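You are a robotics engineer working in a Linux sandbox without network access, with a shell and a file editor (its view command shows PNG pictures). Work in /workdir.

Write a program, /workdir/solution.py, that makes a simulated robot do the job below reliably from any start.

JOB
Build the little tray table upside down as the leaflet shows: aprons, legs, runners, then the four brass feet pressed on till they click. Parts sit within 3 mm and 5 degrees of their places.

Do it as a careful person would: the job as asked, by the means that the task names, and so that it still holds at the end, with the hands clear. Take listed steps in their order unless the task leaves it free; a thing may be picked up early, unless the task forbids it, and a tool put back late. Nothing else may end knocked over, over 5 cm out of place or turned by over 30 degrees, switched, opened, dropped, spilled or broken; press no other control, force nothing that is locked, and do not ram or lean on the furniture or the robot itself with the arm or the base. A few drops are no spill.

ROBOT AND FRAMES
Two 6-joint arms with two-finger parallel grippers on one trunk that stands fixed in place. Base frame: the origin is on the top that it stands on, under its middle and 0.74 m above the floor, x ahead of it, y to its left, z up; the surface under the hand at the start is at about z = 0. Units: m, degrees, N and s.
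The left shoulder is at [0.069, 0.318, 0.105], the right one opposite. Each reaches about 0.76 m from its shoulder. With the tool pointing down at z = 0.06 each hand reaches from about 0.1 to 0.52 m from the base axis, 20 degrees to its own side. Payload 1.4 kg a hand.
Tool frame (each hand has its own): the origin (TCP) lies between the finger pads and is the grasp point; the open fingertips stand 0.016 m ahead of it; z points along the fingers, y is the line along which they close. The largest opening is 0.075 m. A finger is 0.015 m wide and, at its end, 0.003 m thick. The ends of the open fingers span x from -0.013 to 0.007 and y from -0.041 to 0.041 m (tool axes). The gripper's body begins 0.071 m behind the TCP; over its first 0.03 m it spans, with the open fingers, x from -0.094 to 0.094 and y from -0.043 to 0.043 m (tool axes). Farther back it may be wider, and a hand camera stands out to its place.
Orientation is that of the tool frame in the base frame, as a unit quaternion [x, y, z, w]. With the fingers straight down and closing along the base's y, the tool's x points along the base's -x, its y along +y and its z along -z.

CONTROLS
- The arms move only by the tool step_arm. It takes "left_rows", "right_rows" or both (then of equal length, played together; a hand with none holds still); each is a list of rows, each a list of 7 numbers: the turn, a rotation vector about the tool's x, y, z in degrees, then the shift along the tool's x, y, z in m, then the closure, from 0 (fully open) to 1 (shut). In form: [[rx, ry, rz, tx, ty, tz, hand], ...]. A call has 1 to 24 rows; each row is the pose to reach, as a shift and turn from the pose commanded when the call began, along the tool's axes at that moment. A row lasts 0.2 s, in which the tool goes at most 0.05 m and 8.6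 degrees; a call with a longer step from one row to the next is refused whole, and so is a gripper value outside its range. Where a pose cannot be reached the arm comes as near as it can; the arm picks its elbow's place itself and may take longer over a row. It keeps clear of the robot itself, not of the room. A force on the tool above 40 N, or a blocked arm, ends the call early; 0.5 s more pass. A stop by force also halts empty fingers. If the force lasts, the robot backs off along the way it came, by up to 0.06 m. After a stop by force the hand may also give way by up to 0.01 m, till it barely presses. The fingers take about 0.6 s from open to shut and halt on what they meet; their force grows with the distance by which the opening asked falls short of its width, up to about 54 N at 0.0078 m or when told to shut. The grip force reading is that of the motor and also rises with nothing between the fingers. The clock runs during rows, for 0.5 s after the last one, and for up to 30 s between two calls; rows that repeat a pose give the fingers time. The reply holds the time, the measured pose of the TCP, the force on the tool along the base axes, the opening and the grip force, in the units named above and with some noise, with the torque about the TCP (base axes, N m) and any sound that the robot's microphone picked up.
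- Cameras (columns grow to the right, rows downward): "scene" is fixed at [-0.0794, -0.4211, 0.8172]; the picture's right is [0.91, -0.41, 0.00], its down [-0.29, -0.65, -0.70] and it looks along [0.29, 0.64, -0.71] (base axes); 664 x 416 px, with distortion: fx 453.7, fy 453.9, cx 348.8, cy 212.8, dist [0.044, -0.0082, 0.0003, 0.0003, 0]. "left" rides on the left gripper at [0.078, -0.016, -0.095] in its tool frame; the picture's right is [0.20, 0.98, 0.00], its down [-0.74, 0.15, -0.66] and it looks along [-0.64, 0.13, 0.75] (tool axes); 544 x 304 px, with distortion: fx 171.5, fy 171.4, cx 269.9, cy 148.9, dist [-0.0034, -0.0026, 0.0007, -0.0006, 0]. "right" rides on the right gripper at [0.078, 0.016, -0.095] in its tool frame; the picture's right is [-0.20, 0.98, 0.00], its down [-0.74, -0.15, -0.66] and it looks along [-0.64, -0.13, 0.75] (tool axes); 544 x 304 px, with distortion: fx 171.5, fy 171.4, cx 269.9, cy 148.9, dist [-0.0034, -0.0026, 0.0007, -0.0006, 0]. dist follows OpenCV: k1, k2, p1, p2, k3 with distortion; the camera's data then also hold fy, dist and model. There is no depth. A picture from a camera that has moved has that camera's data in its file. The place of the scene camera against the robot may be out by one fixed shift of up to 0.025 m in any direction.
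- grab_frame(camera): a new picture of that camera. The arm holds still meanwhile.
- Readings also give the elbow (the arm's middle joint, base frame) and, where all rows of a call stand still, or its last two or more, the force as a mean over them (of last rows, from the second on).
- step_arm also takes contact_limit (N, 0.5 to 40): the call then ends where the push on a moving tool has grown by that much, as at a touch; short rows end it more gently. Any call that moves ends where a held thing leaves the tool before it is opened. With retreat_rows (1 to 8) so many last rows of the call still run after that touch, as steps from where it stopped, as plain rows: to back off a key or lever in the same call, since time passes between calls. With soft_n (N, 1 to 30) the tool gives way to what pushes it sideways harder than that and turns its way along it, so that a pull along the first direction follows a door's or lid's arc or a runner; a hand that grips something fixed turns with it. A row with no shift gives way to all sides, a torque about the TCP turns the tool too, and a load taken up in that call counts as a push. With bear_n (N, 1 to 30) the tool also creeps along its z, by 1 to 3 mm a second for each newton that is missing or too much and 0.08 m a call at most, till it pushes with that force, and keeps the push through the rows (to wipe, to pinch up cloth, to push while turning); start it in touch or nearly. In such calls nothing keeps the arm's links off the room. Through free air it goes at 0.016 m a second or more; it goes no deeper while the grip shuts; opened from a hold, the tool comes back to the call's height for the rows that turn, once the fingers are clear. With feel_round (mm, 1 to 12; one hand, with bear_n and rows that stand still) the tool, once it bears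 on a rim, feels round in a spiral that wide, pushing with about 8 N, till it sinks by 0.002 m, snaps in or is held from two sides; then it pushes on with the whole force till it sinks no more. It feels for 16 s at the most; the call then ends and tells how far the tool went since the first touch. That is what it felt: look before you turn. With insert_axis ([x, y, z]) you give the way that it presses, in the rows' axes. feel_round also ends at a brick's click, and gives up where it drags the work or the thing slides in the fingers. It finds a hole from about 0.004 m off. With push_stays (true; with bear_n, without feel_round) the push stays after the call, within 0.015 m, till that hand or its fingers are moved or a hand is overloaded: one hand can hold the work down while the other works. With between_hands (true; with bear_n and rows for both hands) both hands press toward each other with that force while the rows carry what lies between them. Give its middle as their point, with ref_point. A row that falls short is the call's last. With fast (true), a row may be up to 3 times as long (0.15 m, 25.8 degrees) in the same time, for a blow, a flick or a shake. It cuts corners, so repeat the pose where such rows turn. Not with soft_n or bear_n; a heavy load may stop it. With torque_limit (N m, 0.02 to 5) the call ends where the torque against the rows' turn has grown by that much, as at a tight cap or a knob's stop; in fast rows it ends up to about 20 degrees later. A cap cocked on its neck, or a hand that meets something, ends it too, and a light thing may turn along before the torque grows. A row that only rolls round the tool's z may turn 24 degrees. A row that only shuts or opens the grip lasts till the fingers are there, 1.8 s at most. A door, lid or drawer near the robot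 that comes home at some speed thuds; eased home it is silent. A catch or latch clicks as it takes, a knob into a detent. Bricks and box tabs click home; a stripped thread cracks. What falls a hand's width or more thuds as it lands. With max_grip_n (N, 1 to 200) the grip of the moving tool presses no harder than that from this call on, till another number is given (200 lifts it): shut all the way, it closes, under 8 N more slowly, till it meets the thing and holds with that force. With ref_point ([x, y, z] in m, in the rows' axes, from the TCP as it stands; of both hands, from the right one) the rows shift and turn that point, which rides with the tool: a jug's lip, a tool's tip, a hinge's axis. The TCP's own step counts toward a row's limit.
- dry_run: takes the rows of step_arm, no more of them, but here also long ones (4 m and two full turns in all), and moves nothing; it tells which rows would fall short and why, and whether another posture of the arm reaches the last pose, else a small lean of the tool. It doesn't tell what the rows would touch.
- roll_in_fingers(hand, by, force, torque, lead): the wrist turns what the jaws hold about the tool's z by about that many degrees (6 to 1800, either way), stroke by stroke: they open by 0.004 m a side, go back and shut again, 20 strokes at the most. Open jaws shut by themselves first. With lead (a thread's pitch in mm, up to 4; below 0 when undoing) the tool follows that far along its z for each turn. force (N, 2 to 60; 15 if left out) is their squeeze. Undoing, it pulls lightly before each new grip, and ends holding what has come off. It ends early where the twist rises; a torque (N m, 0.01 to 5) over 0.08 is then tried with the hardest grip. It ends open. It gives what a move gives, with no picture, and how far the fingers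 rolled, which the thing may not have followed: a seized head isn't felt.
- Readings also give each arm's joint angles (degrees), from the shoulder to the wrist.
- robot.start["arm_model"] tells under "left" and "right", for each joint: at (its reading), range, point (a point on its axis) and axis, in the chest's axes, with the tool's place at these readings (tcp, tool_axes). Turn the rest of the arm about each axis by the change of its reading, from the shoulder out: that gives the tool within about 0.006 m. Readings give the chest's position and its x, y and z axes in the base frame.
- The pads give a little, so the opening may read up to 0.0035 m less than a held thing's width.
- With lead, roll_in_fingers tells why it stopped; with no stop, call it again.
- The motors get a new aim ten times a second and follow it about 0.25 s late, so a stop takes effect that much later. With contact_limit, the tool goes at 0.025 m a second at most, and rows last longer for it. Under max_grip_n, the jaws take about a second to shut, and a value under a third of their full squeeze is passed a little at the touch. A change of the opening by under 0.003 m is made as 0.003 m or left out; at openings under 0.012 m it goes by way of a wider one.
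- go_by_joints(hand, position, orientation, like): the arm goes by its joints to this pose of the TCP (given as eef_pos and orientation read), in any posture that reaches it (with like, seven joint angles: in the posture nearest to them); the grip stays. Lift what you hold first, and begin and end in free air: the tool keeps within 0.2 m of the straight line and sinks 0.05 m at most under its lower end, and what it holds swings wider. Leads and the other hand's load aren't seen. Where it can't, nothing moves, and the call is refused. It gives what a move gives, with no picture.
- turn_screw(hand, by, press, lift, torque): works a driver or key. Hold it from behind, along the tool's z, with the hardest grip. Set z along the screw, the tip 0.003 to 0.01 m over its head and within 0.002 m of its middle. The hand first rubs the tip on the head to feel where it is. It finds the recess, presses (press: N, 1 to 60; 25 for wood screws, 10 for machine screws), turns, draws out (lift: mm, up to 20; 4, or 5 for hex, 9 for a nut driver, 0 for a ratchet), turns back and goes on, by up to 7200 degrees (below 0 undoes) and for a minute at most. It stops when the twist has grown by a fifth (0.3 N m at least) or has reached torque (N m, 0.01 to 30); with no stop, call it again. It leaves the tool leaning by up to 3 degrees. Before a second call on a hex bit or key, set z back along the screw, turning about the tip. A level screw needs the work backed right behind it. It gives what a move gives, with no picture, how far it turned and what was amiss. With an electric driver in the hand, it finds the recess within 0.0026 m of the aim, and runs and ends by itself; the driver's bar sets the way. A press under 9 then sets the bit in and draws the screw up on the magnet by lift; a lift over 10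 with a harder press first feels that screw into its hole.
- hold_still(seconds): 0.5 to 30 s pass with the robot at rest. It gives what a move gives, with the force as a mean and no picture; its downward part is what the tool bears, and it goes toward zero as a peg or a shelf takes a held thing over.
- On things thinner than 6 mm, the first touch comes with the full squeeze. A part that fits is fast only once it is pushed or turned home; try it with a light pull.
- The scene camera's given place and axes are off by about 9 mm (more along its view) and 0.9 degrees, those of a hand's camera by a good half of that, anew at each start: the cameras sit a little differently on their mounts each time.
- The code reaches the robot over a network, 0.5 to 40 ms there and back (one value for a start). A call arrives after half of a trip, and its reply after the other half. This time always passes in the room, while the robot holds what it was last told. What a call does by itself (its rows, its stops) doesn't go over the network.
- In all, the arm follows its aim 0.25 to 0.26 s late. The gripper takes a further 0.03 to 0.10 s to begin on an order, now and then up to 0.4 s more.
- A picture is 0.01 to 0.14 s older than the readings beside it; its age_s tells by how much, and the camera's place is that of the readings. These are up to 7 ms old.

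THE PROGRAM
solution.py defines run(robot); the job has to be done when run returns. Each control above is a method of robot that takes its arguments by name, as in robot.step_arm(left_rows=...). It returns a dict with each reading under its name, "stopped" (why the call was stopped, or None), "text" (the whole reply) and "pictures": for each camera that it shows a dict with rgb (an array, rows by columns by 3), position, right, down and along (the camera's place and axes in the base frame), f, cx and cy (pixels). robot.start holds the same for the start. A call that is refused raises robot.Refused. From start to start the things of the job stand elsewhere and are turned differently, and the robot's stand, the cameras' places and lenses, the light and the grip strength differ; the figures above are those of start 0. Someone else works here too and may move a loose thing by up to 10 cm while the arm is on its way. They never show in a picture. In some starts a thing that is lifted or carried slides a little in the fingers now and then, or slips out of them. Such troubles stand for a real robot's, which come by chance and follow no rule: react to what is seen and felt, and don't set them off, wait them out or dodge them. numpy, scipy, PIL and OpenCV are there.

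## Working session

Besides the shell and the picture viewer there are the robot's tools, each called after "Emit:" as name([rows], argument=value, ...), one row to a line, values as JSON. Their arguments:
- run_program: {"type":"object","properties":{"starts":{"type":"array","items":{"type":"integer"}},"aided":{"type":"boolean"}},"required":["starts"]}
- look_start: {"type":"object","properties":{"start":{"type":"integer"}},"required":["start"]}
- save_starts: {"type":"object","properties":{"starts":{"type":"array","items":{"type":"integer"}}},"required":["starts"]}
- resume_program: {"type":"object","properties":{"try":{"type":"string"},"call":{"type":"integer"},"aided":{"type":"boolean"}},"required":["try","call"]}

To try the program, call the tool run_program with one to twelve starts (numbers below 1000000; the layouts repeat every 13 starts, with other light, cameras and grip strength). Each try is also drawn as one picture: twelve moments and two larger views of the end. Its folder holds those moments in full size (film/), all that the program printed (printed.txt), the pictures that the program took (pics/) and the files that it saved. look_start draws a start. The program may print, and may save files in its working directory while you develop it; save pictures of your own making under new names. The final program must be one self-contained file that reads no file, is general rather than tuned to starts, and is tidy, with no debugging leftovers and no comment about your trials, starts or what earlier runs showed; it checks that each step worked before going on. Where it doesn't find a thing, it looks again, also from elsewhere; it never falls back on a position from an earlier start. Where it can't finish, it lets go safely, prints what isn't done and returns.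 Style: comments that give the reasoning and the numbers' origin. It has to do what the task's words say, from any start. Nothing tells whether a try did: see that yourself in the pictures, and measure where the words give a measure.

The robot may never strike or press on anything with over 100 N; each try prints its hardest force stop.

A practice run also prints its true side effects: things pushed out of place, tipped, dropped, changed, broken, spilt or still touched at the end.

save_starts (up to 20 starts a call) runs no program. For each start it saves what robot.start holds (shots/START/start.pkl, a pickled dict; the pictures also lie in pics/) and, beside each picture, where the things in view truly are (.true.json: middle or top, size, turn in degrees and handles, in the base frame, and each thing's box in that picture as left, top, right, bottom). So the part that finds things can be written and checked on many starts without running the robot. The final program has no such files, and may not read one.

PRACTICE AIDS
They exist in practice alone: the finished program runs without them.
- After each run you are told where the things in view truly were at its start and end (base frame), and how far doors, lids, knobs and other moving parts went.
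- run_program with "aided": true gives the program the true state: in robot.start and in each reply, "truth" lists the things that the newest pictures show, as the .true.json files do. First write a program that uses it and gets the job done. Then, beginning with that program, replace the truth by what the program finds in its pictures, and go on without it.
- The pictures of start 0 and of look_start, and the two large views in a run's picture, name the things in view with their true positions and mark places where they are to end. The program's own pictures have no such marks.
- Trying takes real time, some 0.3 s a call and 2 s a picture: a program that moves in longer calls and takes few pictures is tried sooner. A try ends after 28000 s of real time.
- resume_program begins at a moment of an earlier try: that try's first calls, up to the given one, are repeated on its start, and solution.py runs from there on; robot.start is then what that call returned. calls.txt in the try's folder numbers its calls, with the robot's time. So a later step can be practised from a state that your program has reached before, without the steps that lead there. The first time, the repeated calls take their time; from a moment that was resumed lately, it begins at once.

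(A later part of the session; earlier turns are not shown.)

```bash
cd /workdir; cat src/a_*.py src/b_*.py
```

```text
"""Build the little tray table upside down: aprons, legs, runners, feet.

The joint readings are off by up to 2 cm while the parts fit to 0.6 mm, so everything is measured
with the hand cameras.  Outline models of the parts are fitted to the pictures, and one Kalman
filter keeps the poses of the parts together with the errors of both arms.  A part is picked by
sight, measured in the fingers, lined up over its place by sight and eased in with a small wiggle.

Units: m, rad.  Poses are 4 x 4 matrices; small changes of a pose are twists (turn, shift).
"""
import contextlib
import copy
import functools
import itertools

import cv2
import numpy as np
from scipy.spatial.transform import Rotation

DEG, MM = np.pi / 180, 1e-3
X, Y, Z = 0, 1, 2
UP = np.array([0.0, 0.0, 1.0])


# ------------------------------------------------------------------------------------ geometry

def turn(axis, angle):
    """The pose(s) turned by angle about a coordinate axis."""
    angle = np.asarray(angle, float)
    T = np.zeros(angle.shape + (4, 4)) + np.eye(4)
    i, j = (axis + 1) % 3, (axis + 2) % 3
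    T[..., i, i] = T[..., j, j] = np.cos(angle)
    T[..., j, i] = np.sin(angle)
    T[..., i, j] = -np.sin(angle)
    return T


def shift(x=0.0, y=0.0, z=0.0):
    """The pose(s) shifted along the coordinate axes."""
    T = np.zeros(np.broadcast(x, y, z).shape + (4, 4)) + np.eye(4)
    T[..., 0, 3], T[..., 1, 3], T[..., 2, 3] = x, y, z
    return T


def inv(T):
    U = T.copy()
    U[..., :3, :3] = np.swapaxes(T[..., :3, :3], -1, -2)
    U[..., :3, 3:] = -U[..., :3, :3] @ T[..., :3, 3:]
    return U


def carry(T, points):
    """Points (n x 3) of a frame, as seen from outside when the frame has the pose(s) T."""
    return points @ np.swapaxes(T[..., :3, :3], -1, -2) + T[..., None, :3, 3]


def delta(twist_):
    T = shift(*twist_[3:])
    T[:3, :3] = cv2.Rodrigues(np.array(twist_[:3], float))[0]
    return T


def twist(T):
    return np.r_[cv2.Rodrigues(np.array(T[:3, :3]))[0].ravel(), T[:3, 3]]


def adjoint(T):
    """Takes a twist in the frame T to the same twist in the outer frame."""
    A = np.zeros((6, 6))
    A[:3, :3] = A[3:, 3:] = T[:3, :3]
    A[3:, :3] = np.cross(T[:3, 3], T[:3, :3].T).T
    return A


def spread(degrees, millimetres):
    """The covariance of a twist with these standard deviations (one or three of each)."""
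    return np.diag(np.r_[np.multiply(degrees, [DEG] * 3), np.multiply(millimetres, [MM] * 3)] ** 2)


def norm(v):
    return np.linalg.norm(v, axis=-1)


def unit(v):
    return v / (norm(v)[..., None] + 1e-12)


def ramp(value, low, high):
    return np.clip((value - low) / (high - low), 0, 1)


def grid(*axes):
    """All combinations of the given values, one to a row."""
    return np.stack(np.meshgrid(*axes, indexing="ij"), -1).reshape(-1, len(axes)).astype(float)


class Boxes:
    """Boxes in space, each a pose and its three half sizes."""

    def __init__(self, boxes):
        self.boxes = boxes
        self.into = inv(np.array([pose for pose, _ in boxes]).reshape(-1, 4, 4))
        self.half = np.array([half for _, half in boxes]).reshape(-1, 1, 3)

    def distance(self, points):
        """From each box (first axis) to each point; below zero inside it."""
        d = np.abs(carry(self.into, points.reshape(-1, 3))) - self.half
        x, y, z = np.moveaxis(d, -1, 0)
        outside = np.sqrt(np.maximum(x, 0) ** 2 + np.maximum(y, 0) ** 2 + np.maximum(z, 0) ** 2)
        return (outside + np.minimum(np.maximum(np.maximum(x, y), z), 0)).reshape(len(d), *points.shape[:-1])

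    def near(self, balls, reach):
        """Those of the boxes that may come within reach of these balls (centre and radius)."""
        points = balls.reshape(-1, 4)[:, :3]
        cells = np.unique(np.rint(points / 0.04).astype(np.int16).copy().view("i2,i2,i2")).view(np.int16)
        close = self.distance(cells.reshape(-1, 3) * 0.04).min(1) < reach + 0.035 + balls[..., 3].max()
        return Boxes([box for box, keep in zip(self.boxes, close) if keep])

    def hide(self, eye, points, grow):
        """Which points have a box, grown on all sides, between them and the eye."""
        start = carry(self.into, eye[None])
        way = carry(self.into, points) - start + 1e-12
        a, b = (-self.half - grow - start) / way, (self.half + grow - start) / way
        enter, leave = np.minimum(a, b).max(-1), np.maximum(a, b).min(-1)
        return ((enter < leave) & (enter < 1) & (leave > 0)).any(0)


# ---------------------------------------------------------------------------------- kinematics
# The six joints are counted alike for both arms: swing, shoulder, elbow, wrist pitch, wrist roll
# and spin.  Link lengths and ranges are those of robot.start["arm_model"].

SIDES = {"left": 1, "right": -1}
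UPPER_ARM, FOREARM, WRIST = 0.264, (0.245, 0.06), 0.074
FINGERS_DOWN = turn(Y, np.pi)
FLANGE_TO_TOOL = FINGERS_DOWN @ shift(0.044, 0, 0.1663)
LINKS = [np.eye(4), shift(0.02), shift(z=UPPER_ARM) @ turn(Y, -np.pi / 2),
         shift(FOREARM[0], 0, FOREARM[1]) @ turn(Y, -np.pi / 2), shift(z=-WRIST), np.eye(4)]
JOINT_AXES = [Z, Y, Y, Y, X, Z]
# The ranges, cut down to where the arm is neither stretched nor folded nor pointing backward.
LOWEST = np.array([-115, -55, 37, -86, -70, -116]) * DEG
HIGHEST = np.array([115, 85, 165, 86, 70, 116]) * DEG


def arm_base(side):
    return shift(0.06, 0.3 * SIDES[side], 0.105)


def chain(base, q):
    """The frames of the six joints and of the tool for joint angles q (... x 6)."""
    frames, T = [], base
    for k in range(6):
        T = T @ LINKS[k] @ turn(JOINT_AXES[k], q[..., k])
        frames.append(T)
    return frames + [T @ FLANGE_TO_TOOL]


def solve(base, tool):
    """The joint angles for tool pose(s), elbow up.  Out of reach they are out of range."""
    flange = inv(base) @ tool @ inv(FLANGE_TO_TOOL)
    x, y, z = np.moveaxis(flange[..., :3, 3], -1, 0)
    swing = np.arctan2(y, x)
    R = turn(Z, -swing) @ flange
    pitch = np.arctan2(R[..., 0, 2], R[..., 2, 2])
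    roll = np.arcsin(np.clip(-R[..., 1, 2], -1, 1))
    spin = np.arctan2(R[..., 1, 0], R[..., 1, 1])
    out, up = np.hypot(x, y) - 0.02 + WRIST * np.sin(pitch), z + WRIST * np.cos(pitch)
    d, a, b = np.hypot(out, up), UPPER_ARM, np.hypot(*FOREARM)
    shoulder = np.arctan2(out, up) - np.arccos(np.clip((d * d + a * a - b * b) / (2 * a * d), -1, 1))
    elbow = np.arccos(np.clip((d * d - a * a - b * b) / (2 * a * b), -1, 1)) + np.arctan2(FOREARM[1], FOREARM[0])
    return np.stack([swing, shoulder, elbow, pitch + np.pi - shoulder - elbow, roll, spin], -1)


def joint_twists(frames):
    """The twist (in the base frame, 6 x 6, a column each) that one radian of each joint gives."""
    axes = np.array([T[:3, axis] for T, axis in zip(frames, JOINT_AXES)])
    points = np.array([T[:3, 3] for T in frames[:6]])
    return np.vstack([axes.T, np.cross(points, axes).T])


def weight_torques(frames):
    """What the arm's weight does to each joint (N m); the masses are rough, only the form counts."""
    twists, torques = joint_twists(frames), np.zeros(6)
    for link, kg, point in ((1, 1.3, (0, 0, 0.13)), (2, 1.4, (0.16, 0, 0.04)), (5, 1.0, (0, 0, -0.046))):
        x, y, _ = carry(frames[link], np.array([point]))[0]
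        torques[:link + 1] -= 9.81 * kg * (twists[0] * y - twists[1] * x + twists[5])[:link + 1]
    return torques


# -------------------------------------------------------------------------------------- shapes
# All sizes were measured from close pictures of the parts.  A part's origin is the middle of its
# underside, x runs along it (for a leg, along its slot) and z is up as it will sit in the table.

DARK_WOOD, LIGHT_WOOD, BRASS, BAMBOO, PAPER, RIM, SHADE = range(7)
# How log(red, green, blue) changes on stepping over an edge, out of each of these.
STEP_OFF = np.array([(-0.5, 0.9, 0), (0, -1, 1), (0, -1, 1), (0, -1, 1), (0.5, 0, -1), (-0.6, -0.4, 0), (0.6, 0.4, 0)])
ANY_CHANGE = (0, 0, 0)
PART_TINTS = (LIGHT_WOOD, DARK_WOOD, BRASS)


class Shape:
    """A thing's edges as sample points (for fitting) and its bulk as boxes (for hiding and hitting)."""

    def __init__(self, name, tint, step=3 * MM):
        self.name, self.tint, self.colour, self.step = name, tint, STEP_OFF[tint], step
        self.boxes, self.cores = [], []      # cores lie inside it and hide its own far edges
        self.deck = None                     # half length, half width and height of a face that parts stand on
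        self.sharp = np.zeros((0, 5, 3))     # point, direction, the two faces' normals, colour rule
        self.smooth = np.zeros((0, 2))       # radius and height on a round shaft along z

    def box(self, half_x, half_y, low, high, x=0.0, y=0.0):
        self.boxes.append((shift(x, y, (low + high) / 2), (half_x, half_y, (high - low) / 2)))

    @property
    def middle(self):
        return shift(z=max(centre[Z, 3] + half[Z] for centre, half in self.boxes) / 2)

    @property
    def turned_over(self):
        return self.middle @ turn(X, np.pi) @ inv(self.middle)

    def edge(self, a, b, face, other_face, colour=None):
        """A straight edge between two faces.  With a colour rule of its own it is a hollow's rim."""
        a, b = np.array(a, float), np.array(b, float)
        count = max(1, int(norm(b - a) / self.step))
        rule = ANY_CHANGE if colour is None else colour
        rows = [[a + (b - a) * (k + 0.5) / count, unit(b - a), face, other_face, rule] for k in range(count)]
        self.sharp = np.concatenate([self.sharp, rows])

    def loop(self, corners, height, face, hollow=False):
        """The level edges round a polygon that is listed counterclockwise."""
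        corners = [np.array([x, y, height]) for x, y in corners]
        for a, b in zip(corners, corners[1:] + corners[:1]):
            wall = np.cross(unit(b - a), UP)
            self.edge(a, b, face * UP, wall, STEP_OFF[SHADE] if hollow else None)

    def ring(self, radius, height, face, x=0.0, count=16, hollow=False):
        # The sides of a polygon drawn round the circle touch it at their middles.
        angles = np.arange(count) * 2 * np.pi / count
        radius /= np.cos(np.pi / count)
        self.loop(list(zip(x + radius * np.cos(angles), radius * np.sin(angles))), height, face, hollow)

    def posts(self, half_x, half_y, low, high):
        for sx, sy in grid((1, -1), (1, -1)):
            self.edge((sx * half_x, sy * half_y, low), (sx * half_x, sy * half_y, high), (sx, 0, 0), (0, sy, 0))

    def edges(self, eye):
        """Points, directions, outward normals, colour rules and trust of the edges that face the eye."""
        point, along, face, other, rule = np.moveaxis(self.sharp, 1, 0)
        sight = unit(eye - point)
        a, b = (sight * face).sum(1), (sight * other).sum(1)
        rim = rule.any(1)
        front, back = np.maximum(a, b), np.minimum(a, b)
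        # A face seen almost edge-on is too thin for its inner edge to be told from the outer one,
        # and it mirrors the bench, so that the outer one is doubtful too.
        seen = np.where(rim, a > 0.15, (front > 0) & ((back <= 0) | (back > 0.1)))
        trust = np.where(~rim & (front < 0.12), 0.2, 1)[seen]
        outward = np.where(rim[:, None], other, face + other)
        rule = np.where((~rim & (back <= 0))[:, None], self.colour, rule)
        found = [np.stack([point, along, outward, rule], 1)[seen]]
        radius, height = self.smooth.T
        off_axis = np.hypot(eye[X], eye[Y])
        if len(radius) and off_axis > 3 * radius.max():
            for side in (1, -1):
                angle = np.arctan2(eye[Y], eye[X]) + side * np.arccos(radius / off_axis)
                out = np.c_[np.cos(angle), np.sin(angle), 0 * angle]
                found.append(np.stack([out * radius[:, None] + UP * height[:, None],
                                       0 * out + UP, out, 0 * out + self.colour], 1))
        found = np.concatenate(found)
        return *np.moveaxis(found, 1, 0), np.r_[trust, np.ones(len(found) - len(trust))]


def rectangle(half_x, half_y, x=0.0, y=0.0):
    return [(x + half_x, y - half_y), (x + half_x, y + half_y), (x - half_x, y + half_y), (x - half_x, y - half_y)]


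TOP_HEIGHT, GROOVE_DEPTH = 0.018, 0.007
APRON_HEIGHT, LEG_SHOULDER, LEG_HEIGHT, RUNNER_HEIGHT, FOOT_HEIGHT = 0.032, 0.096, 0.117, 0.012, 0.013
LEG_X, LEG_Y, SHORT_APRON_X = 0.082, 0.066, 0.108       # the places in the top's frame


def top_shape():
    shape = Shape("top", DARK_WOOD)
    shape.box(0.13, 0.095, 0, TOP_HEIGHT)
    shape.deck = (0.13, 0.095, TOP_HEIGHT)
    half = [(0.13, -0.08), (0.13, 0.08), (0.115, 0.095), (-0.115, 0.095)]
    outline = half + [(-x, -y) for x, y in half]
    shape.loop(outline, TOP_HEIGHT, 1)
    groove, pocket = 0.0046, 0.0117
    near, far = LEG_X - pocket, LEG_X + pocket
    half = [(near, -groove), (near, -pocket), (far, -pocket), (far, -groove), (0.1006, -groove)]
    half += [(x, -y) for x, y in half[::-1]]
    for side in (1, -1):
        shape.loop([(s * x, s * y + side * LEG_Y) for s in (1, -1) for x, y in half], TOP_HEIGHT, 1, hollow=True)
        shape.loop(rectangle(groove, 0.0586, x=side * SHORT_APRON_X), TOP_HEIGHT, 1, hollow=True)
    return shape


def apron_shape(name, half_length, scallop):
    """A board whose upper edge has three scallops of that length between two flat ends."""
    shape, half = Shape(name, LIGHT_WOOD, 2.5 * MM), 0.004
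    shape.box(half_length, half, 0, APRON_HEIGHT)
    shape.loop(rectangle(half_length, half), 0, -1)
    shape.posts(half_length, half, 0, APRON_HEIGHT)
    x = np.arange(0.5, 15.1) / 10
    profile = np.c_[x * scallop, 0.028 - np.where(x < 0.5, 0.006, 0.004) * np.abs(np.cos(np.pi * x))]
    profile = np.r_[profile, [(1.5 * scallop + 0.002, APRON_HEIGHT), (half_length, APRON_HEIGHT)]]
    for end in (1, -1):
        for (xa, za), (xb, zb) in zip(profile, profile[1:]):
            for side in (1, -1):
                shape.edge((end * xa, side * half, za), (end * xb, side * half, zb),
                           unit(np.array([end * (za - zb), 0, xb - xa])), (0, side, 0))
        for x, face in ((half_length, (end, 0, 0)), (profile[-2, 0], (-0.9 * end, 0, 0.45))):
            shape.edge((end * x, -half, APRON_HEIGHT), (end * x, half, APRON_HEIGHT), UP, face)
        shape.cores.append((shift(end * (half_length + profile[-2, 0]) / 2, 0, 0.016),
                            ((half_length - profile[-2, 0]) / 2 - MM, half - MM / 2, 0.015)))
    return shape


def leg_shape():
    shape, half, slot, block = Shape("leg", DARK_WOOD, 2.5 * MM), 0.011, 0.0046, 0.043
    shape.box(half, half, 0, block)
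    shape.box(0.009, 0.009, block, LEG_SHOULDER)
    shape.box(0.005, 0.005, LEG_SHOULDER, LEG_HEIGHT)
    shape.cores = [(shift(z=z) @ turn(Z, angle), (r, r, h)) for angle in np.array([0, 30, 60]) * DEG
                   for z, r, h in ((0.069, 0.006, 0.026), (0.105, 0.003, 0.0105))]
    shape.posts(half, half, 0, block)
    shape.loop(rectangle(half, half), block, 1)
    for side in (1, -1):
        shape.edge((-half, side * half, 0), (half, side * half, 0), -UP, (0, side, 0))
        for end in (1, -1):
            x, y = end * half, side * slot
            shape.edge((x, y, 0), (x, side * half, 0), -UP, (end, 0, 0))
            shape.edge((x, y, 0), (x, y, 0.032), (end, 0, 0), (0, -side, 0))
    shape.ring(0.009, LEG_SHOULDER, 1)
    shape.ring(0.0042, LEG_HEIGHT - 0.0006, 1, count=10)        # the middle of the peg's chamfer
    shape.smooth = np.array([(0.009, z * MM) for z in (50, 53, 56, 59, 69, 72, 75, 78, 88, 91, 93)]
                            + [(0.0048, z * MM) for z in range(99, 115, 2)])
    return shape


def runner_shape():
    shape = Shape("runner", LIGHT_WOOD)
    shape.box(0.088, 0.012, 0, RUNNER_HEIGHT)
    shape.posts(0.088, 0.012, 0, RUNNER_HEIGHT)
    for height, face in ((0, -1), (RUNNER_HEIGHT, 1)):
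        shape.loop(rectangle(0.088, 0.012), height, face)
        for end in (1, -1):
            shape.ring(0.0058, height, face, x=end * LEG_Y, count=20, hollow=True)
    return shape


def foot_shape():
    shape = Shape("foot", BRASS)
    shape.box(0.009, 0.009, 0, FOOT_HEIGHT)
    shape.ring(0.009, 0, -1, count=24)
    shape.ring(0.0086, FOOT_HEIGHT - 0.0004, 1, count=24)       # the middle of the rounded edge
    shape.ring(0.005, 0, -1, count=12, hollow=True)
    shape.smooth = np.array([(0.009, z * MM) for z in (1.5, 3.5, 5.5, 7.5, 9.5)])
    return shape


def tray_shape(name, half_length, racks):
    """A rim, two bearers for a runner, and racks; each is half length, half width, height, x and y."""
    shape = Shape(name, RIM, 6 * MM)
    shape.deck = (half_length, 0.128, 0.005)
    bars = [bar for side in (1, -1) for bar in ((half_length, 0.002, 0.013, 0, side * 0.128),
                                                (0.002, 0.128, 0.013, side * half_length, 0),
                                                (0.004, 0.022, 0.013, side * 0.04, -0.09))]
    for half_x, half_y, height, x, y in bars + racks:
        shape.box(half_x, half_y, 0, height, x, y)
        # Its top is lighter than its sides; the rim's rounded corners are left out.
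        ends = [half - 0.01 * (half > 0.1) for half in (half_x, half_y)]
        shape.loop(rectangle(*ends, x, y)[::-1], height, 1, hollow=True)
    return shape


def leaflet_shape():
    """A tent of card whose faces lean by 20 degrees.  The origin is 3 cm behind the foot of its front."""
    shape = Shape("leaflet", PAPER, 10 * MM)
    shape.box(0.21, 0.03, 0, MM)
    front = shift(y=-0.03) @ turn(X, -20 * DEG)
    shape.boxes += [(front @ shift(0, 0.04, 0.141), (0.21, 0.04, 0.141)), (shift(y=0.12), (0.21, 0.1, 0.14))]
    corners = carry(front, np.array([(-0.21, 0, 0.282), (-0.21, 0, 0), (0.21, 0, 0), (0.21, 0, 0.282)]))
    for a, b in zip(corners, corners[1:]):
        shape.edge(a, b, -front[:3, Y], front[:3, Y] + 0.01 * np.cross(front[:3, Y], unit(b - a)))
    return shape


def basket_shape():
    """The basket with its heap of cloth, which is only in the way."""
    shape = Shape("basket", BAMBOO)
    shape.box(0.125, 0.125, 0, 0.035)
    shape.box(0.09, 0.09, 0, 0.07)
    return shape


def fingers_shape(width):
    """The outline of the open fingers as the hand's own camera sees it, in the tool frame."""
    shape = Shape("fingers", SHADE)
    outer = [(5.8, 3.05, 14.8), (5.9, 7.7, -11.6), (5.8, 21.3, -43.9)]
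    inner = [(2.0, 0.1, 16.1), (-5.6, 0.2, 16.0), (-18.4, 0.1, 1.5), (-55.9, 2.7, -39.5)]
    for side, (line, out) in itertools.product((1, -1), ((outer, 1), (inner, -1))):
        line = (np.array(line) * MM + (0, width / 2, 0)) * (1, side, 1)
        for a, b in zip(line, line[1:]):
            shape.edge(a, b, (1, 0, 0), (0, side * out, 0), STEP_OFF[SHADE])
    return shape


def gripper_hulls(width):
    """Convex pieces that together cover the gripper in its camera's picture."""
    tip = [(6, 0, 16), (6, 3, 16), (-6, 0, 16), (-6, 3, 16)]
    knee = [(6, 0, -12), (6, 8, -12), (-31, 0, -12)]
    root = [(6, 0, -48), (6, 24, -48), (6, 24, -69), (6, 0, -69), (-83, 2, -69)]
    hulls = [grid((-0.09, 0.007), (-0.05, 0.05), (-0.0605, -0.11))]
    for side, piece in itertools.product((1, -1), (tip + knee, knee + root)):
        hulls.append((np.array(piece) * MM + (0, width / 2, 0)) * (1, side, 1))
    return hulls


TOP, LEG, RUNNER, FOOT = top_shape(), leg_shape(), runner_shape(), foot_shape()
# A fallen leg may lie on the top, which has its colour, so any edge counts for it.
FALLEN_LEG = copy.copy(LEG)
FALLEN_LEG.colour = ANY_CHANGE
LEAFLET, BASKET = leaflet_shape(), basket_shape()
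LEG_TRAY = tray_shape("leg tray", 0.143, [(0.128, 0.004, 0.023, 0, 0.065)])
APRON_TRAY = tray_shape("apron tray", 0.123, [(0.03, 0.003, 0.015, 0, slot + side) for slot, side in
                                              grid((-0.04, 0.005, 0.05, 0.095), (0.0075, -0.0075))])
LONG_APRON, SHORT_APRON = apron_shape("long apron", 0.1, 0.0427), apron_shape("short apron", 0.058, 0.028)
```

```bash
cd /workdir; cat src/c_*.py src/d_*.py
```

```text
# ------------------------------------------------------------------------------ fitting outlines

EDGE_STEP = 0.08        # a step in log colour that is as likely an edge as grain
EDGE_ERROR = 0.6        # px; well above the scatter of single points, since neighbours err alike


def chroma(rgb):
    """Log of red over green, of green over blue, and of green."""
    log = np.log(rgb + 8)
    return np.stack([log[..., 0] - log[..., 1], log[..., 1] - log[..., 2], log[..., 1]], -1)


class View:
    """A hand camera's picture, with the joint angles and the opening at which it was taken."""

    def __init__(self, picture, arm, width):
        self.arm, self.width = arm, width
        self.lens = (picture["f"], picture["fy"], picture["cx"], picture["cy"], *picture["dist"][:4])
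        self.q = solve(arm_base(arm.side), camera_pose(picture) @ inv(arm.nominal_mount))
        self.rgb = cv2.GaussianBlur(np.asarray(picture["rgb"], np.float32), (0, 0), 0.6)
        self.open = np.zeros(self.rgb.shape[:2], np.uint8)
        self.open[2:-2, 2:-2] = 1

    def mask_gripper(self):
        covered = np.zeros_like(self.open)
        for hull in gripper_hulls(self.width):
            pixels = self.project(carry(inv(self.arm.mount()), hull))
            cv2.fillConvexPoly(covered, cv2.convexHull(np.rint(pixels).astype(np.int32)), 1)
        self.open[cv2.dilate(covered, np.ones((5, 5))) > 0] = 0

    def project(self, points):
        f, fy, cx, cy, k1, k2, p1, p2 = self.lens
        depth = np.maximum(points[..., 2], 1e-3)
        x, y = points[..., 0] / depth, points[..., 1] / depth
        r = np.minimum(x * x + y * y, 4)
        radial = 1 + k1 * r + k2 * r * r
        return np.stack([f * (x * radial + 2 * p1 * x * y + p2 * (r + 2 * x * x)) + cx,
                         fy * (y * radial + p1 * (r + 2 * y * y) + 2 * p2 * x * y) + cy], -1)

    def shows(self, pixels):
        rows, columns = self.open.shape
        return self.open[np.clip(pixels[..., 1] + 0.5, 0, rows - 1).astype(int),
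                         np.clip(pixels[..., 0] + 0.5, 0, columns - 1).astype(int)] > 0

    def colours(self, pixels):
        return cv2.remap(self.rgb, pixels.astype(np.float32), None, cv2.INTER_LINEAR,
                         borderMode=cv2.BORDER_REPLICATE)

    def tints(self):
        """How much each pixel looks like dark wood, light wood, brass, bamboo, paper and a rim, from 0 to 1.

        Colours are taken relative to the bench, which cancels the camera's cast.  As (u, v) the first
        five then measure about (0.32, 0.1), (0.15, 0.27), (0.13, 0.6), (0.04, 0.22) and (-0.12, -0.22).
        The trays have nearly the bench's colour, but their rims show as fine light lines.
        """
        u, v, light = np.moveaxis(chroma(self.rgb) - self.arm.bench_colour, -1, 0)
        red = ramp(u - 0.6 * v, 0.06, 0.18)
        return np.stack([red * ramp(v, -0.3, -0.15),
                         ramp(u + 0.6 * v, 0.08, 0.22) * ramp(u - 0.3 * v, 0, 0.04) * (1 - red),
                         ramp(v - 1.7 * u, 0.1, 0.3) * ramp(v, 0.2, 0.45),
                         ramp(v - 1.7 * u, 0.05, 0.12) * ramp(v, 0.08, 0.16),
                         ramp(-v, 0.08, 0.18) * ramp(-u, 0, 0.06) * ramp(light, -0.3, 0),
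                         ramp(light - cv2.GaussianBlur(light, (0, 0), 2), 0, 0.1) * ramp(-u, -0.08, -0.02)], -1).astype(np.float16)

    def roughness(self):
        """Fine detail within dark wood, from 0 to 1.  Only that sets a leg off from the smooth top."""
        light = np.log(self.rgb[..., 0] + self.rgb[..., 1] + 8)
        detail = np.abs(cv2.GaussianBlur(light, (0, 0), 0.7) - cv2.GaussianBlur(light, (0, 0), 1.6))
        within = cv2.erode(np.uint8(self.tints[..., DARK_WOOD] > 0.1), np.ones((5, 5)))
        return np.float16(within * cv2.GaussianBlur(ramp(detail, 0.005, 0.02), (0, 0), 1))


def camera_pose(picture):
    u, _, v = np.linalg.svd(np.array([picture["right"], picture["down"], picture["along"]]).T)
    T = shift(*picture["position"])
    T[:3, :3] = u @ v
    return T


class Outline:
    """A shape's edge points as they fall in a view when it has the pose T in the camera's frame."""

    def __init__(self, view, shape, T, hiders):
        eye = inv(T)[:3, 3]
        point, along, outward, rule, trust = shape.edges(eye)
        seen = carry(T, point)
        pixel = view.project(seen)
        keep = (seen[:, 2] > 0.02) & view.shows(pixel) & ~hiders.hide(np.zeros(3), seen, 1.8 * MM)
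        keep &= ~Boxes(shape.cores).hide(eye, point, 0)
        point, along, outward, seen = point[keep], along[keep], outward[keep], seen[keep]
        self.view, self.pixel, self.rule, self.trust = view, pixel[keep], rule[keep], trust[keep]
        rate = np.stack([view.project(seen + T[:3, k] * 1e-5) - self.pixel for k in range(3)], -1) * 1e5
        normal = unit(np.einsum("nij,nj->ni", rate, along))[:, ::-1] * (1, -1)
        slope = np.einsum("ni,nij->nj", normal, rate)
        sign = np.where((slope * outward).sum(1) < 0, -1, 1)[:, None]
        self.normal = normal * sign
        self.jacobian = np.c_[np.cross(point, slope), slope] * sign     # px outward for a twist

    def __len__(self):
        return len(self.pixel)

    def scan(self, reach):
        """Across each point: offsets in half pixels, colours there, edge strength, and what is in sight."""
        offsets = np.arange(-reach - 1, reach + 1.01, 0.5)
        pixels = self.pixel[:, None] + self.normal[:, None] * offsets[:, None]
        aside = self.normal[:, None, ::-1] * (1, -1)
        colour = sum(self.view.colours(pixels + k * aside) for k in (-1, 0, 1)) / 3
        log = np.log(colour + 8)
        step = log[:, 4:] - log[:, :-4]
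        # An edge that isn't of the expected colour still counts a little: glare hides colours.
        ruled = self.rule.any(1)[:, None]
        strength = np.maximum(np.einsum("nsk,nk->ns", step, self.rule), norm(step) * np.where(ruled, 0.1, 0.3))
        return offsets[2:-2], colour, strength, self.view.shows(pixels[:, 2:-2])

    def nearest_edges(self, reach):
        """The offset to the best edge within reach of each point, to a fraction of a pixel, and its weight."""
        offsets, colour, strength, _ = self.scan(reach + 1)
        # Blur is symmetric in light, not in grey levels; the power 1.5 leaves the least bias.
        light = colour ** 1.5
        change, mean = light[:, 3:-1] - light[:, 1:-3], unit(light.mean(1))[:, None]
        # A soft shadow beside an edge changes only the brightness, so a change of hue counts more.
        slope = norm(change - 0.6 * (change * mean).sum(-1, keepdims=True) * mean)
        strength = strength * peaks(slope)
        best = np.clip((strength * np.exp(-(offsets / reach) ** 2)).argmax(1), 1, len(offsets) - 2)
        rows = np.arange(len(self))
        before, at, after = (slope[rows, best + k] for k in (-1, 0, 1))
        between = np.clip((before - after) / (2 * (before - 2 * at + after) - 1e-9), -0.6, 0.6)
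        return offsets[best] + 0.5 * between, belief(strength[rows, best])


def peaks(values):
    found = np.zeros(values.shape, bool)
    found[:, 1:-1] = (values[:, 1:-1] >= values[:, 2:]) & (values[:, 1:-1] > values[:, :-2])
    return found


def belief(strength):
    return strength ** 2 / (strength ** 2 + EDGE_STEP ** 2)


def search(outlines, expected, cov, rng):
    """The twist that lays most of the outlines on edges, by hill climbing from many draws of the prior."""
    J, information = np.vstack([outline.jacobian for outline in outlines]), np.linalg.inv(cov)
    reach = int(np.clip(3 * np.sqrt(np.median(((J @ cov) * J).sum(1))) + 3, 4, 45))
    (offsets, *_), _, strength, in_sight = zip(*(outline.scan(reach) for outline in outlines))
    strength, in_sight = np.vstack(strength), np.vstack(in_sight)
    strength = strength * peaks(strength) * in_sight
    best, trust = np.argsort(-strength, 1)[:, :8], np.concatenate([outline.trust for outline in outlines])
    weight, place = belief(np.take_along_axis(strength, best, 1)) * trust[:, None], offsets[best]
    draws = expected + rng.standard_normal((160, 6)) @ np.linalg.cholesky(cov).T
    draws[0] = 0
    products, rows = (J[:, :, None] * J[:, None]).reshape(-1, 36), np.arange(len(J))
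    for blur in [b for b in (4, 2, 1) if b <= reach / 2]:
        pull = weight[:, None] * np.exp(-0.5 * ((offsets[:, None] - place[:, None]) / blur) ** 2)
        goal, pull = np.take_along_axis(place, pull.argmax(2), 1), pull.max(2)
        pull[:, [0, -1]] = 0
        for step in range(5):
            at = np.clip(np.rint((draws @ J.T + reach) * 2), 0, 4 * reach).astype(int)
            w = pull[rows, at] * 0.3 / blur ** 2
            if step < 4:
                pulled = (w * goal[rows, at]) @ J + information @ expected
                draws = np.linalg.solve((w @ products).reshape(-1, 6, 6) + information, pulled[..., None])[..., 0]
        off = draws - expected
        score = 0.3 * (pull[rows, at] + 0.3 * ~in_sight[rows, at]).sum(1) - 0.5 * ((off @ information) * off).sum(1)
        draws = draws[np.argsort(-score)[:len(draws) // 2]]
    return draws[0]


class Fit:
    """A shape fitted to a view, starting from the pose expected in the camera's frame and its covariance."""

    FEWEST_POINTS = 12

    def __init__(self, view, shape, expected, cov, hiders):
        self.pose, self.points, self.quality, self.surprise, self.merit = expected, 0, 0.0, 0.0, 0.0
        cov = cov + spread(0.01, 0.01)
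        rng, information = np.random.default_rng(0), np.linalg.inv(cov)
        for reach in (None, None, None, 2, 2, 1.5):
            outline = Outline(view, shape, self.pose, hiders)
            if len(outline) < self.FEWEST_POINTS:
                return
            J, back = outline.jacobian, twist(inv(self.pose) @ expected)
            if reach is None:
                if np.median(((J @ cov) * J).sum(1)) > 0.5 ** 2:
                    self.pose = self.pose @ delta(search([outline], back, cov, rng))
                continue
            offset, weight = outline.nearest_edges(reach)
            x = np.zeros(6)
            for tolerance in (0.6 * reach, 0.4 * reach, 0.5, 0.4):
                w = weight * outline.trust / (1 + ((offset - J @ x) / tolerance) ** 2) ** 2 / EDGE_ERROR ** 2
                self.information = (J.T * w) @ J
                x = np.linalg.solve(self.information + information, (J.T * w) @ offset + information @ back)
            self.pose = self.pose @ delta(x)
        self.outline, self.support = outline, weight * (np.abs(offset - J @ x) < 0.8)
        # Edges within a thing show only where the light happens to set them off, so they count less.
        self.points = len(outline)
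        self.quality = np.average(self.support, weights=np.where(outline.rule.any(1), 1, 0.25) * outline.trust)
        self.change = twist(inv(expected) @ self.pose)
        self.surprise = np.sqrt(self.change @ information @ self.change)
        self.merit = self.quality - 0.005 * self.surprise ** 2
# ---------------------------------------------------------------------------------- the filter

class Filter:
    """One Kalman filter over everything.  Each owner keeps its own mean and a block of the covariance."""

    def __init__(self):
        self.cov, self.owners = np.zeros((0, 0)), []

    def join(self, owner, cov):
        start, count = len(self.cov), len(cov)
        self.cov = np.pad(self.cov, (0, count))
        owner.block = slice(start, start + count)
        self.cov[owner.block, owner.block] = cov
        self.owners.append(owner)

    def leave(self, owner):
        start, count = owner.block.start, owner.block.stop - owner.block.start
        self.cov = np.delete(np.delete(self.cov, owner.block, 0), owner.block, 1)
        self.owners.remove(owner)
        for other in self.owners:
            if other.block.start > start:
                other.block = slice(other.block.start - count, other.block.stop - count)

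    def recast(self, owner, J, cov):
        """The owner's error becomes J times the present state, and a new part of this covariance."""
        self.cov[owner.block] = J @ self.cov
        self.cov[:, owner.block] = self.cov @ J.T
        self.loosen(owner, cov)

    def loosen(self, owner, cov):
        self.cov[owner.block, owner.block] += cov

    def rows(self, *blocks):
        """A Jacobian over the whole state from (owner, its columns) pairs."""
        J = np.zeros((6, len(self.cov)))
        for owner, columns in blocks:
            J[:, owner.block] += columns
        return J

    def update(self, J, expected_cov, change, information):
        """Take in a fit that moved by change from a prior of expected_cov and added this information."""
        gain = self.cov @ J.T
        step = gain @ np.linalg.solve(expected_cov, change)
        self.cov -= gain @ np.linalg.solve(np.eye(6) + information @ expected_cov, information) @ gain.T
        self.cov = (self.cov + self.cov.T) / 2
        for owner in self.owners:
            owner.correct(step[owner.block])


class Thing:
    """Something with a pose: on the bench (no parent), set in the top, or in a hand."""

    def __init__(self, shape, pose, parent=None):
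        self.shape, self.local, self.parent = shape, pose, parent

    def correct(self, step):
        self.local = self.local @ delta(step)

    @property
    def pose(self):
        return self.local if self.parent is None else self.parent.pose @ self.local

    @property
    def fallen(self):
        return self.pose[Z, Z] < np.cos(25 * DEG)

    @property
    def looks(self):
        return FALLEN_LEG if self.shape is LEG and self.fallen else self.shape

    def own(self, cov):
        """A covariance along the base's axes, along the thing's own."""
        into = np.kron(np.eye(2), self.pose[:3, :3].T)
        return into @ cov @ into.T

    def boxes(self, frame=np.eye(4)):
        pose = frame @ self.pose
        return [(pose @ centre, half) for centre, half in self.shape.boxes]


class ArmModel:
    """Where an arm truly is, given its readings.

    Its errors are: offsets of the joints, the stand of its base, the camera's seat on the gripper,
    bending under its weight, and play in the gears, which changes with every move.  Their likely
    sizes were measured on this kind of arm, with its camera against things of known place.
    """

    OFFSET, STAND, SEAT, BEND, PLAY = (slice(6 * k, 6 * k + 6) for k in range(5))
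    PLAY_SIZE = np.array([0.11, 0.03, 0.03, 0.04, 0.05, 0.09]) * DEG

    def __init__(self, side, nominal_mount):
        self.side, self.nominal_mount, self.bench_colour = side, nominal_mount, None
        self.errors = np.zeros(30)
        self.errors[self.STAND][Y] = -0.85 * DEG
        self.errors[self.BEND] = np.array([0, 0.03, 0.05, 0.65, 0.9, 0]) * DEG      # for each N m
        self.q = self.seen_at = np.zeros(6)

    def prior(self):
        return np.diag(np.r_[(np.array([0.6, 0.6, 0.6, 2.5, 1.7, 2.2]) * DEG) ** 2,
                             np.diag(spread(0.35, (11, 3.5, 2.5))), np.diag(spread(0.4, 4.5)),
                             (np.array([0, 0.05, 0.05, 0.3, 0.4, 0]) * DEG) ** 2, self.PLAY_SIZE ** 2])

    def correct(self, step):
        self.errors = self.errors + step

    def base(self):
        return arm_base(self.side) @ delta(self.errors[self.STAND])

    def mount(self):
        return delta(self.errors[self.SEAT]) @ self.nominal_mount

    def misreading(self, q):
        """True joint angles less the read ones."""
        torques = weight_torques(chain(arm_base(self.side), q))
        return self.errors[self.OFFSET] + self.errors[self.BEND] * torques + self.errors[self.PLAY]

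    def tool(self, q):
        return chain(self.base(), q + self.misreading(q))[-1]

    @property
    def pose(self):
        return self.tool(self.q)

    def joints_for(self, tool):
        """The readings at which the tool truly has this pose."""
        true = solve(self.base(), tool)
        return true - self.misreading(true - self.errors[self.OFFSET])

    def camera(self, q):
        """The camera's pose and the twists (base frame) that the arm's errors give it."""
        frames = chain(self.base(), q + self.misreading(q))
        joints = joint_twists(frames)
        columns = np.hstack([joints, adjoint(self.base()), adjoint(frames[-1]),
                             joints * weight_torques(frames), joints])
        return frames[-1] @ self.mount(), columns


class Scene:
    """The arms and the things, and how a picture corrects them."""

    # No picture is trusted beyond this: lenses and models have errors of their own.
    FLOOR = spread(0.03, 0.05)

    def __init__(self, arms):
        self.filter, self.arms, self.things = Filter(), arms, []
        for arm in arms:
            self.filter.join(arm, arm.prior())

    def add(self, shape, pose, cov, parent=None):
        thing = Thing(shape, pose, parent)
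        self.filter.join(thing, cov)
        self.things.append(thing)
        return thing

    def remove(self, thing):
        self.filter.leave(thing)
        self.things.remove(thing)

    @contextlib.contextmanager
    def tentatively(self):
        """Whatever is added or believed in here is forgotten afterward."""
        items = [self, self.filter, *self.filter.owners]
        saved = [{name: copy.copy(value) for name, value in vars(item).items()
                  if isinstance(value, (list, np.ndarray))} for item in items]
        yield
        for item, state in zip(items, saved):
            vars(item).update(state)

    def attach(self, thing, parent, kept=np.eye(6), cov=0.0):
        """Hand a thing over to another parent.  Of its error there, kept stays and cov is added."""
        J = self.rows(thing, 1) + self.rows(parent, -1)
        J = kept @ adjoint(inv(thing.pose)) @ J
        thing.local, thing.parent = inv(parent.pose) @ thing.pose if parent else thing.pose, parent
        self.filter.recast(thing, J, cov)

    def rows(self, owner, sign):
        """The twist (base frame) that the filter's errors give to a thing or to an arm's tool."""
        if owner is None:
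            return self.filter.rows()
        if isinstance(owner, Thing):
            return self.filter.rows((owner, sign * adjoint(owner.pose))) + self.rows(owner.parent, sign)
        columns = owner.camera(owner.q)[1]
        columns[:, owner.SEAT] = 0
        return self.filter.rows((owner, sign * columns))

    def begin(self, view):
        """Before a new view: the play is partly forgotten, the more so the farther the arm has moved."""
        arm, cov = view.arm, self.filter.cov
        kept = 0.8 * np.exp(-np.abs(view.q - arm.seen_at).max() / (10 * DEG))
        play = np.arange(arm.block.start, arm.block.stop)[arm.PLAY]
        cov[play] *= kept
        cov[:, play] *= kept
        cov[play, play] += (1 - kept ** 2) * arm.PLAY_SIZE ** 2
        arm.errors[arm.PLAY] *= kept
        arm.seen_at = view.q

    def expect(self, view, thing):
        """The thing's pose in the camera's frame and its Jacobian over the filter's state."""
        arm = view.arm
        blocks = [(thing, np.eye(6))] if thing in self.things else []
        if thing.parent is arm:
            columns = np.zeros((6, len(arm.errors)))
            columns[:, arm.SEAT] = -adjoint(inv(thing.local))
            return inv(arm.mount()) @ thing.local, self.filter.rows(*blocks, (arm, columns))
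        camera, columns = arm.camera(view.q)
        into = adjoint(inv(thing.pose))
        return inv(camera) @ thing.pose, self.filter.rows(*blocks, (arm, -into @ columns)) + into @ self.rows(thing.parent, 1)

    def ground(self, poses):
        """The height at which things would stand there: on the bench, in a tray or on the top."""
        heights = np.zeros(poses.shape[:-2])
        for thing in self.things:
            if thing.shape.deck:
                within = (np.abs((inv(thing.pose) @ poses)[..., :2, 3]) < thing.shape.deck[:2]).all(-1)
                heights = np.maximum(heights, within * thing.shape.deck[Z])
        return heights

    def hiders(self, view, thing):
        into = inv(view.arm.camera(view.q)[0])
        return Boxes([box for other in self.things if other is not thing for box in other.boxes(into)])

    def fit(self, view, thing, extra=0.0):
        """Fit without believing it yet; extra is the covariance of a move that the thing may have made."""
        expected, J = self.expect(view, thing)
        cov = J @ self.filter.cov @ J.T + self.FLOOR + extra
        fit = Fit(view, thing.looks, expected, cov, self.hiders(view, thing))
        fit.thing, fit.rows, fit.cov, fit.extra = thing, J, cov, extra
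        return fit

    def believe(self, fit):
        if np.any(fit.extra):
            self.filter.loosen(fit.thing, fit.extra)
        self.filter.update(fit.rows, fit.cov, fit.change, fit.information)

    def observe(self, view, thing, move=None, quality=0.4, only_moves=False):
        """Fit the thing and believe the fit if it is good.  A move is assumed only if it fits clearly better."""
        fit = still = self.fit(view, thing)
        if move is not None and fit.merit < 0.85:
            moved = self.fit(view, thing, move)
            if moved.merit > fit.merit + 0.1:
                fit = moved
        fit.good = fit.quality >= quality and fit.surprise < 6
        if fit.good and not (only_moves and fit is still):
            self.believe(fit)
        return fit
```

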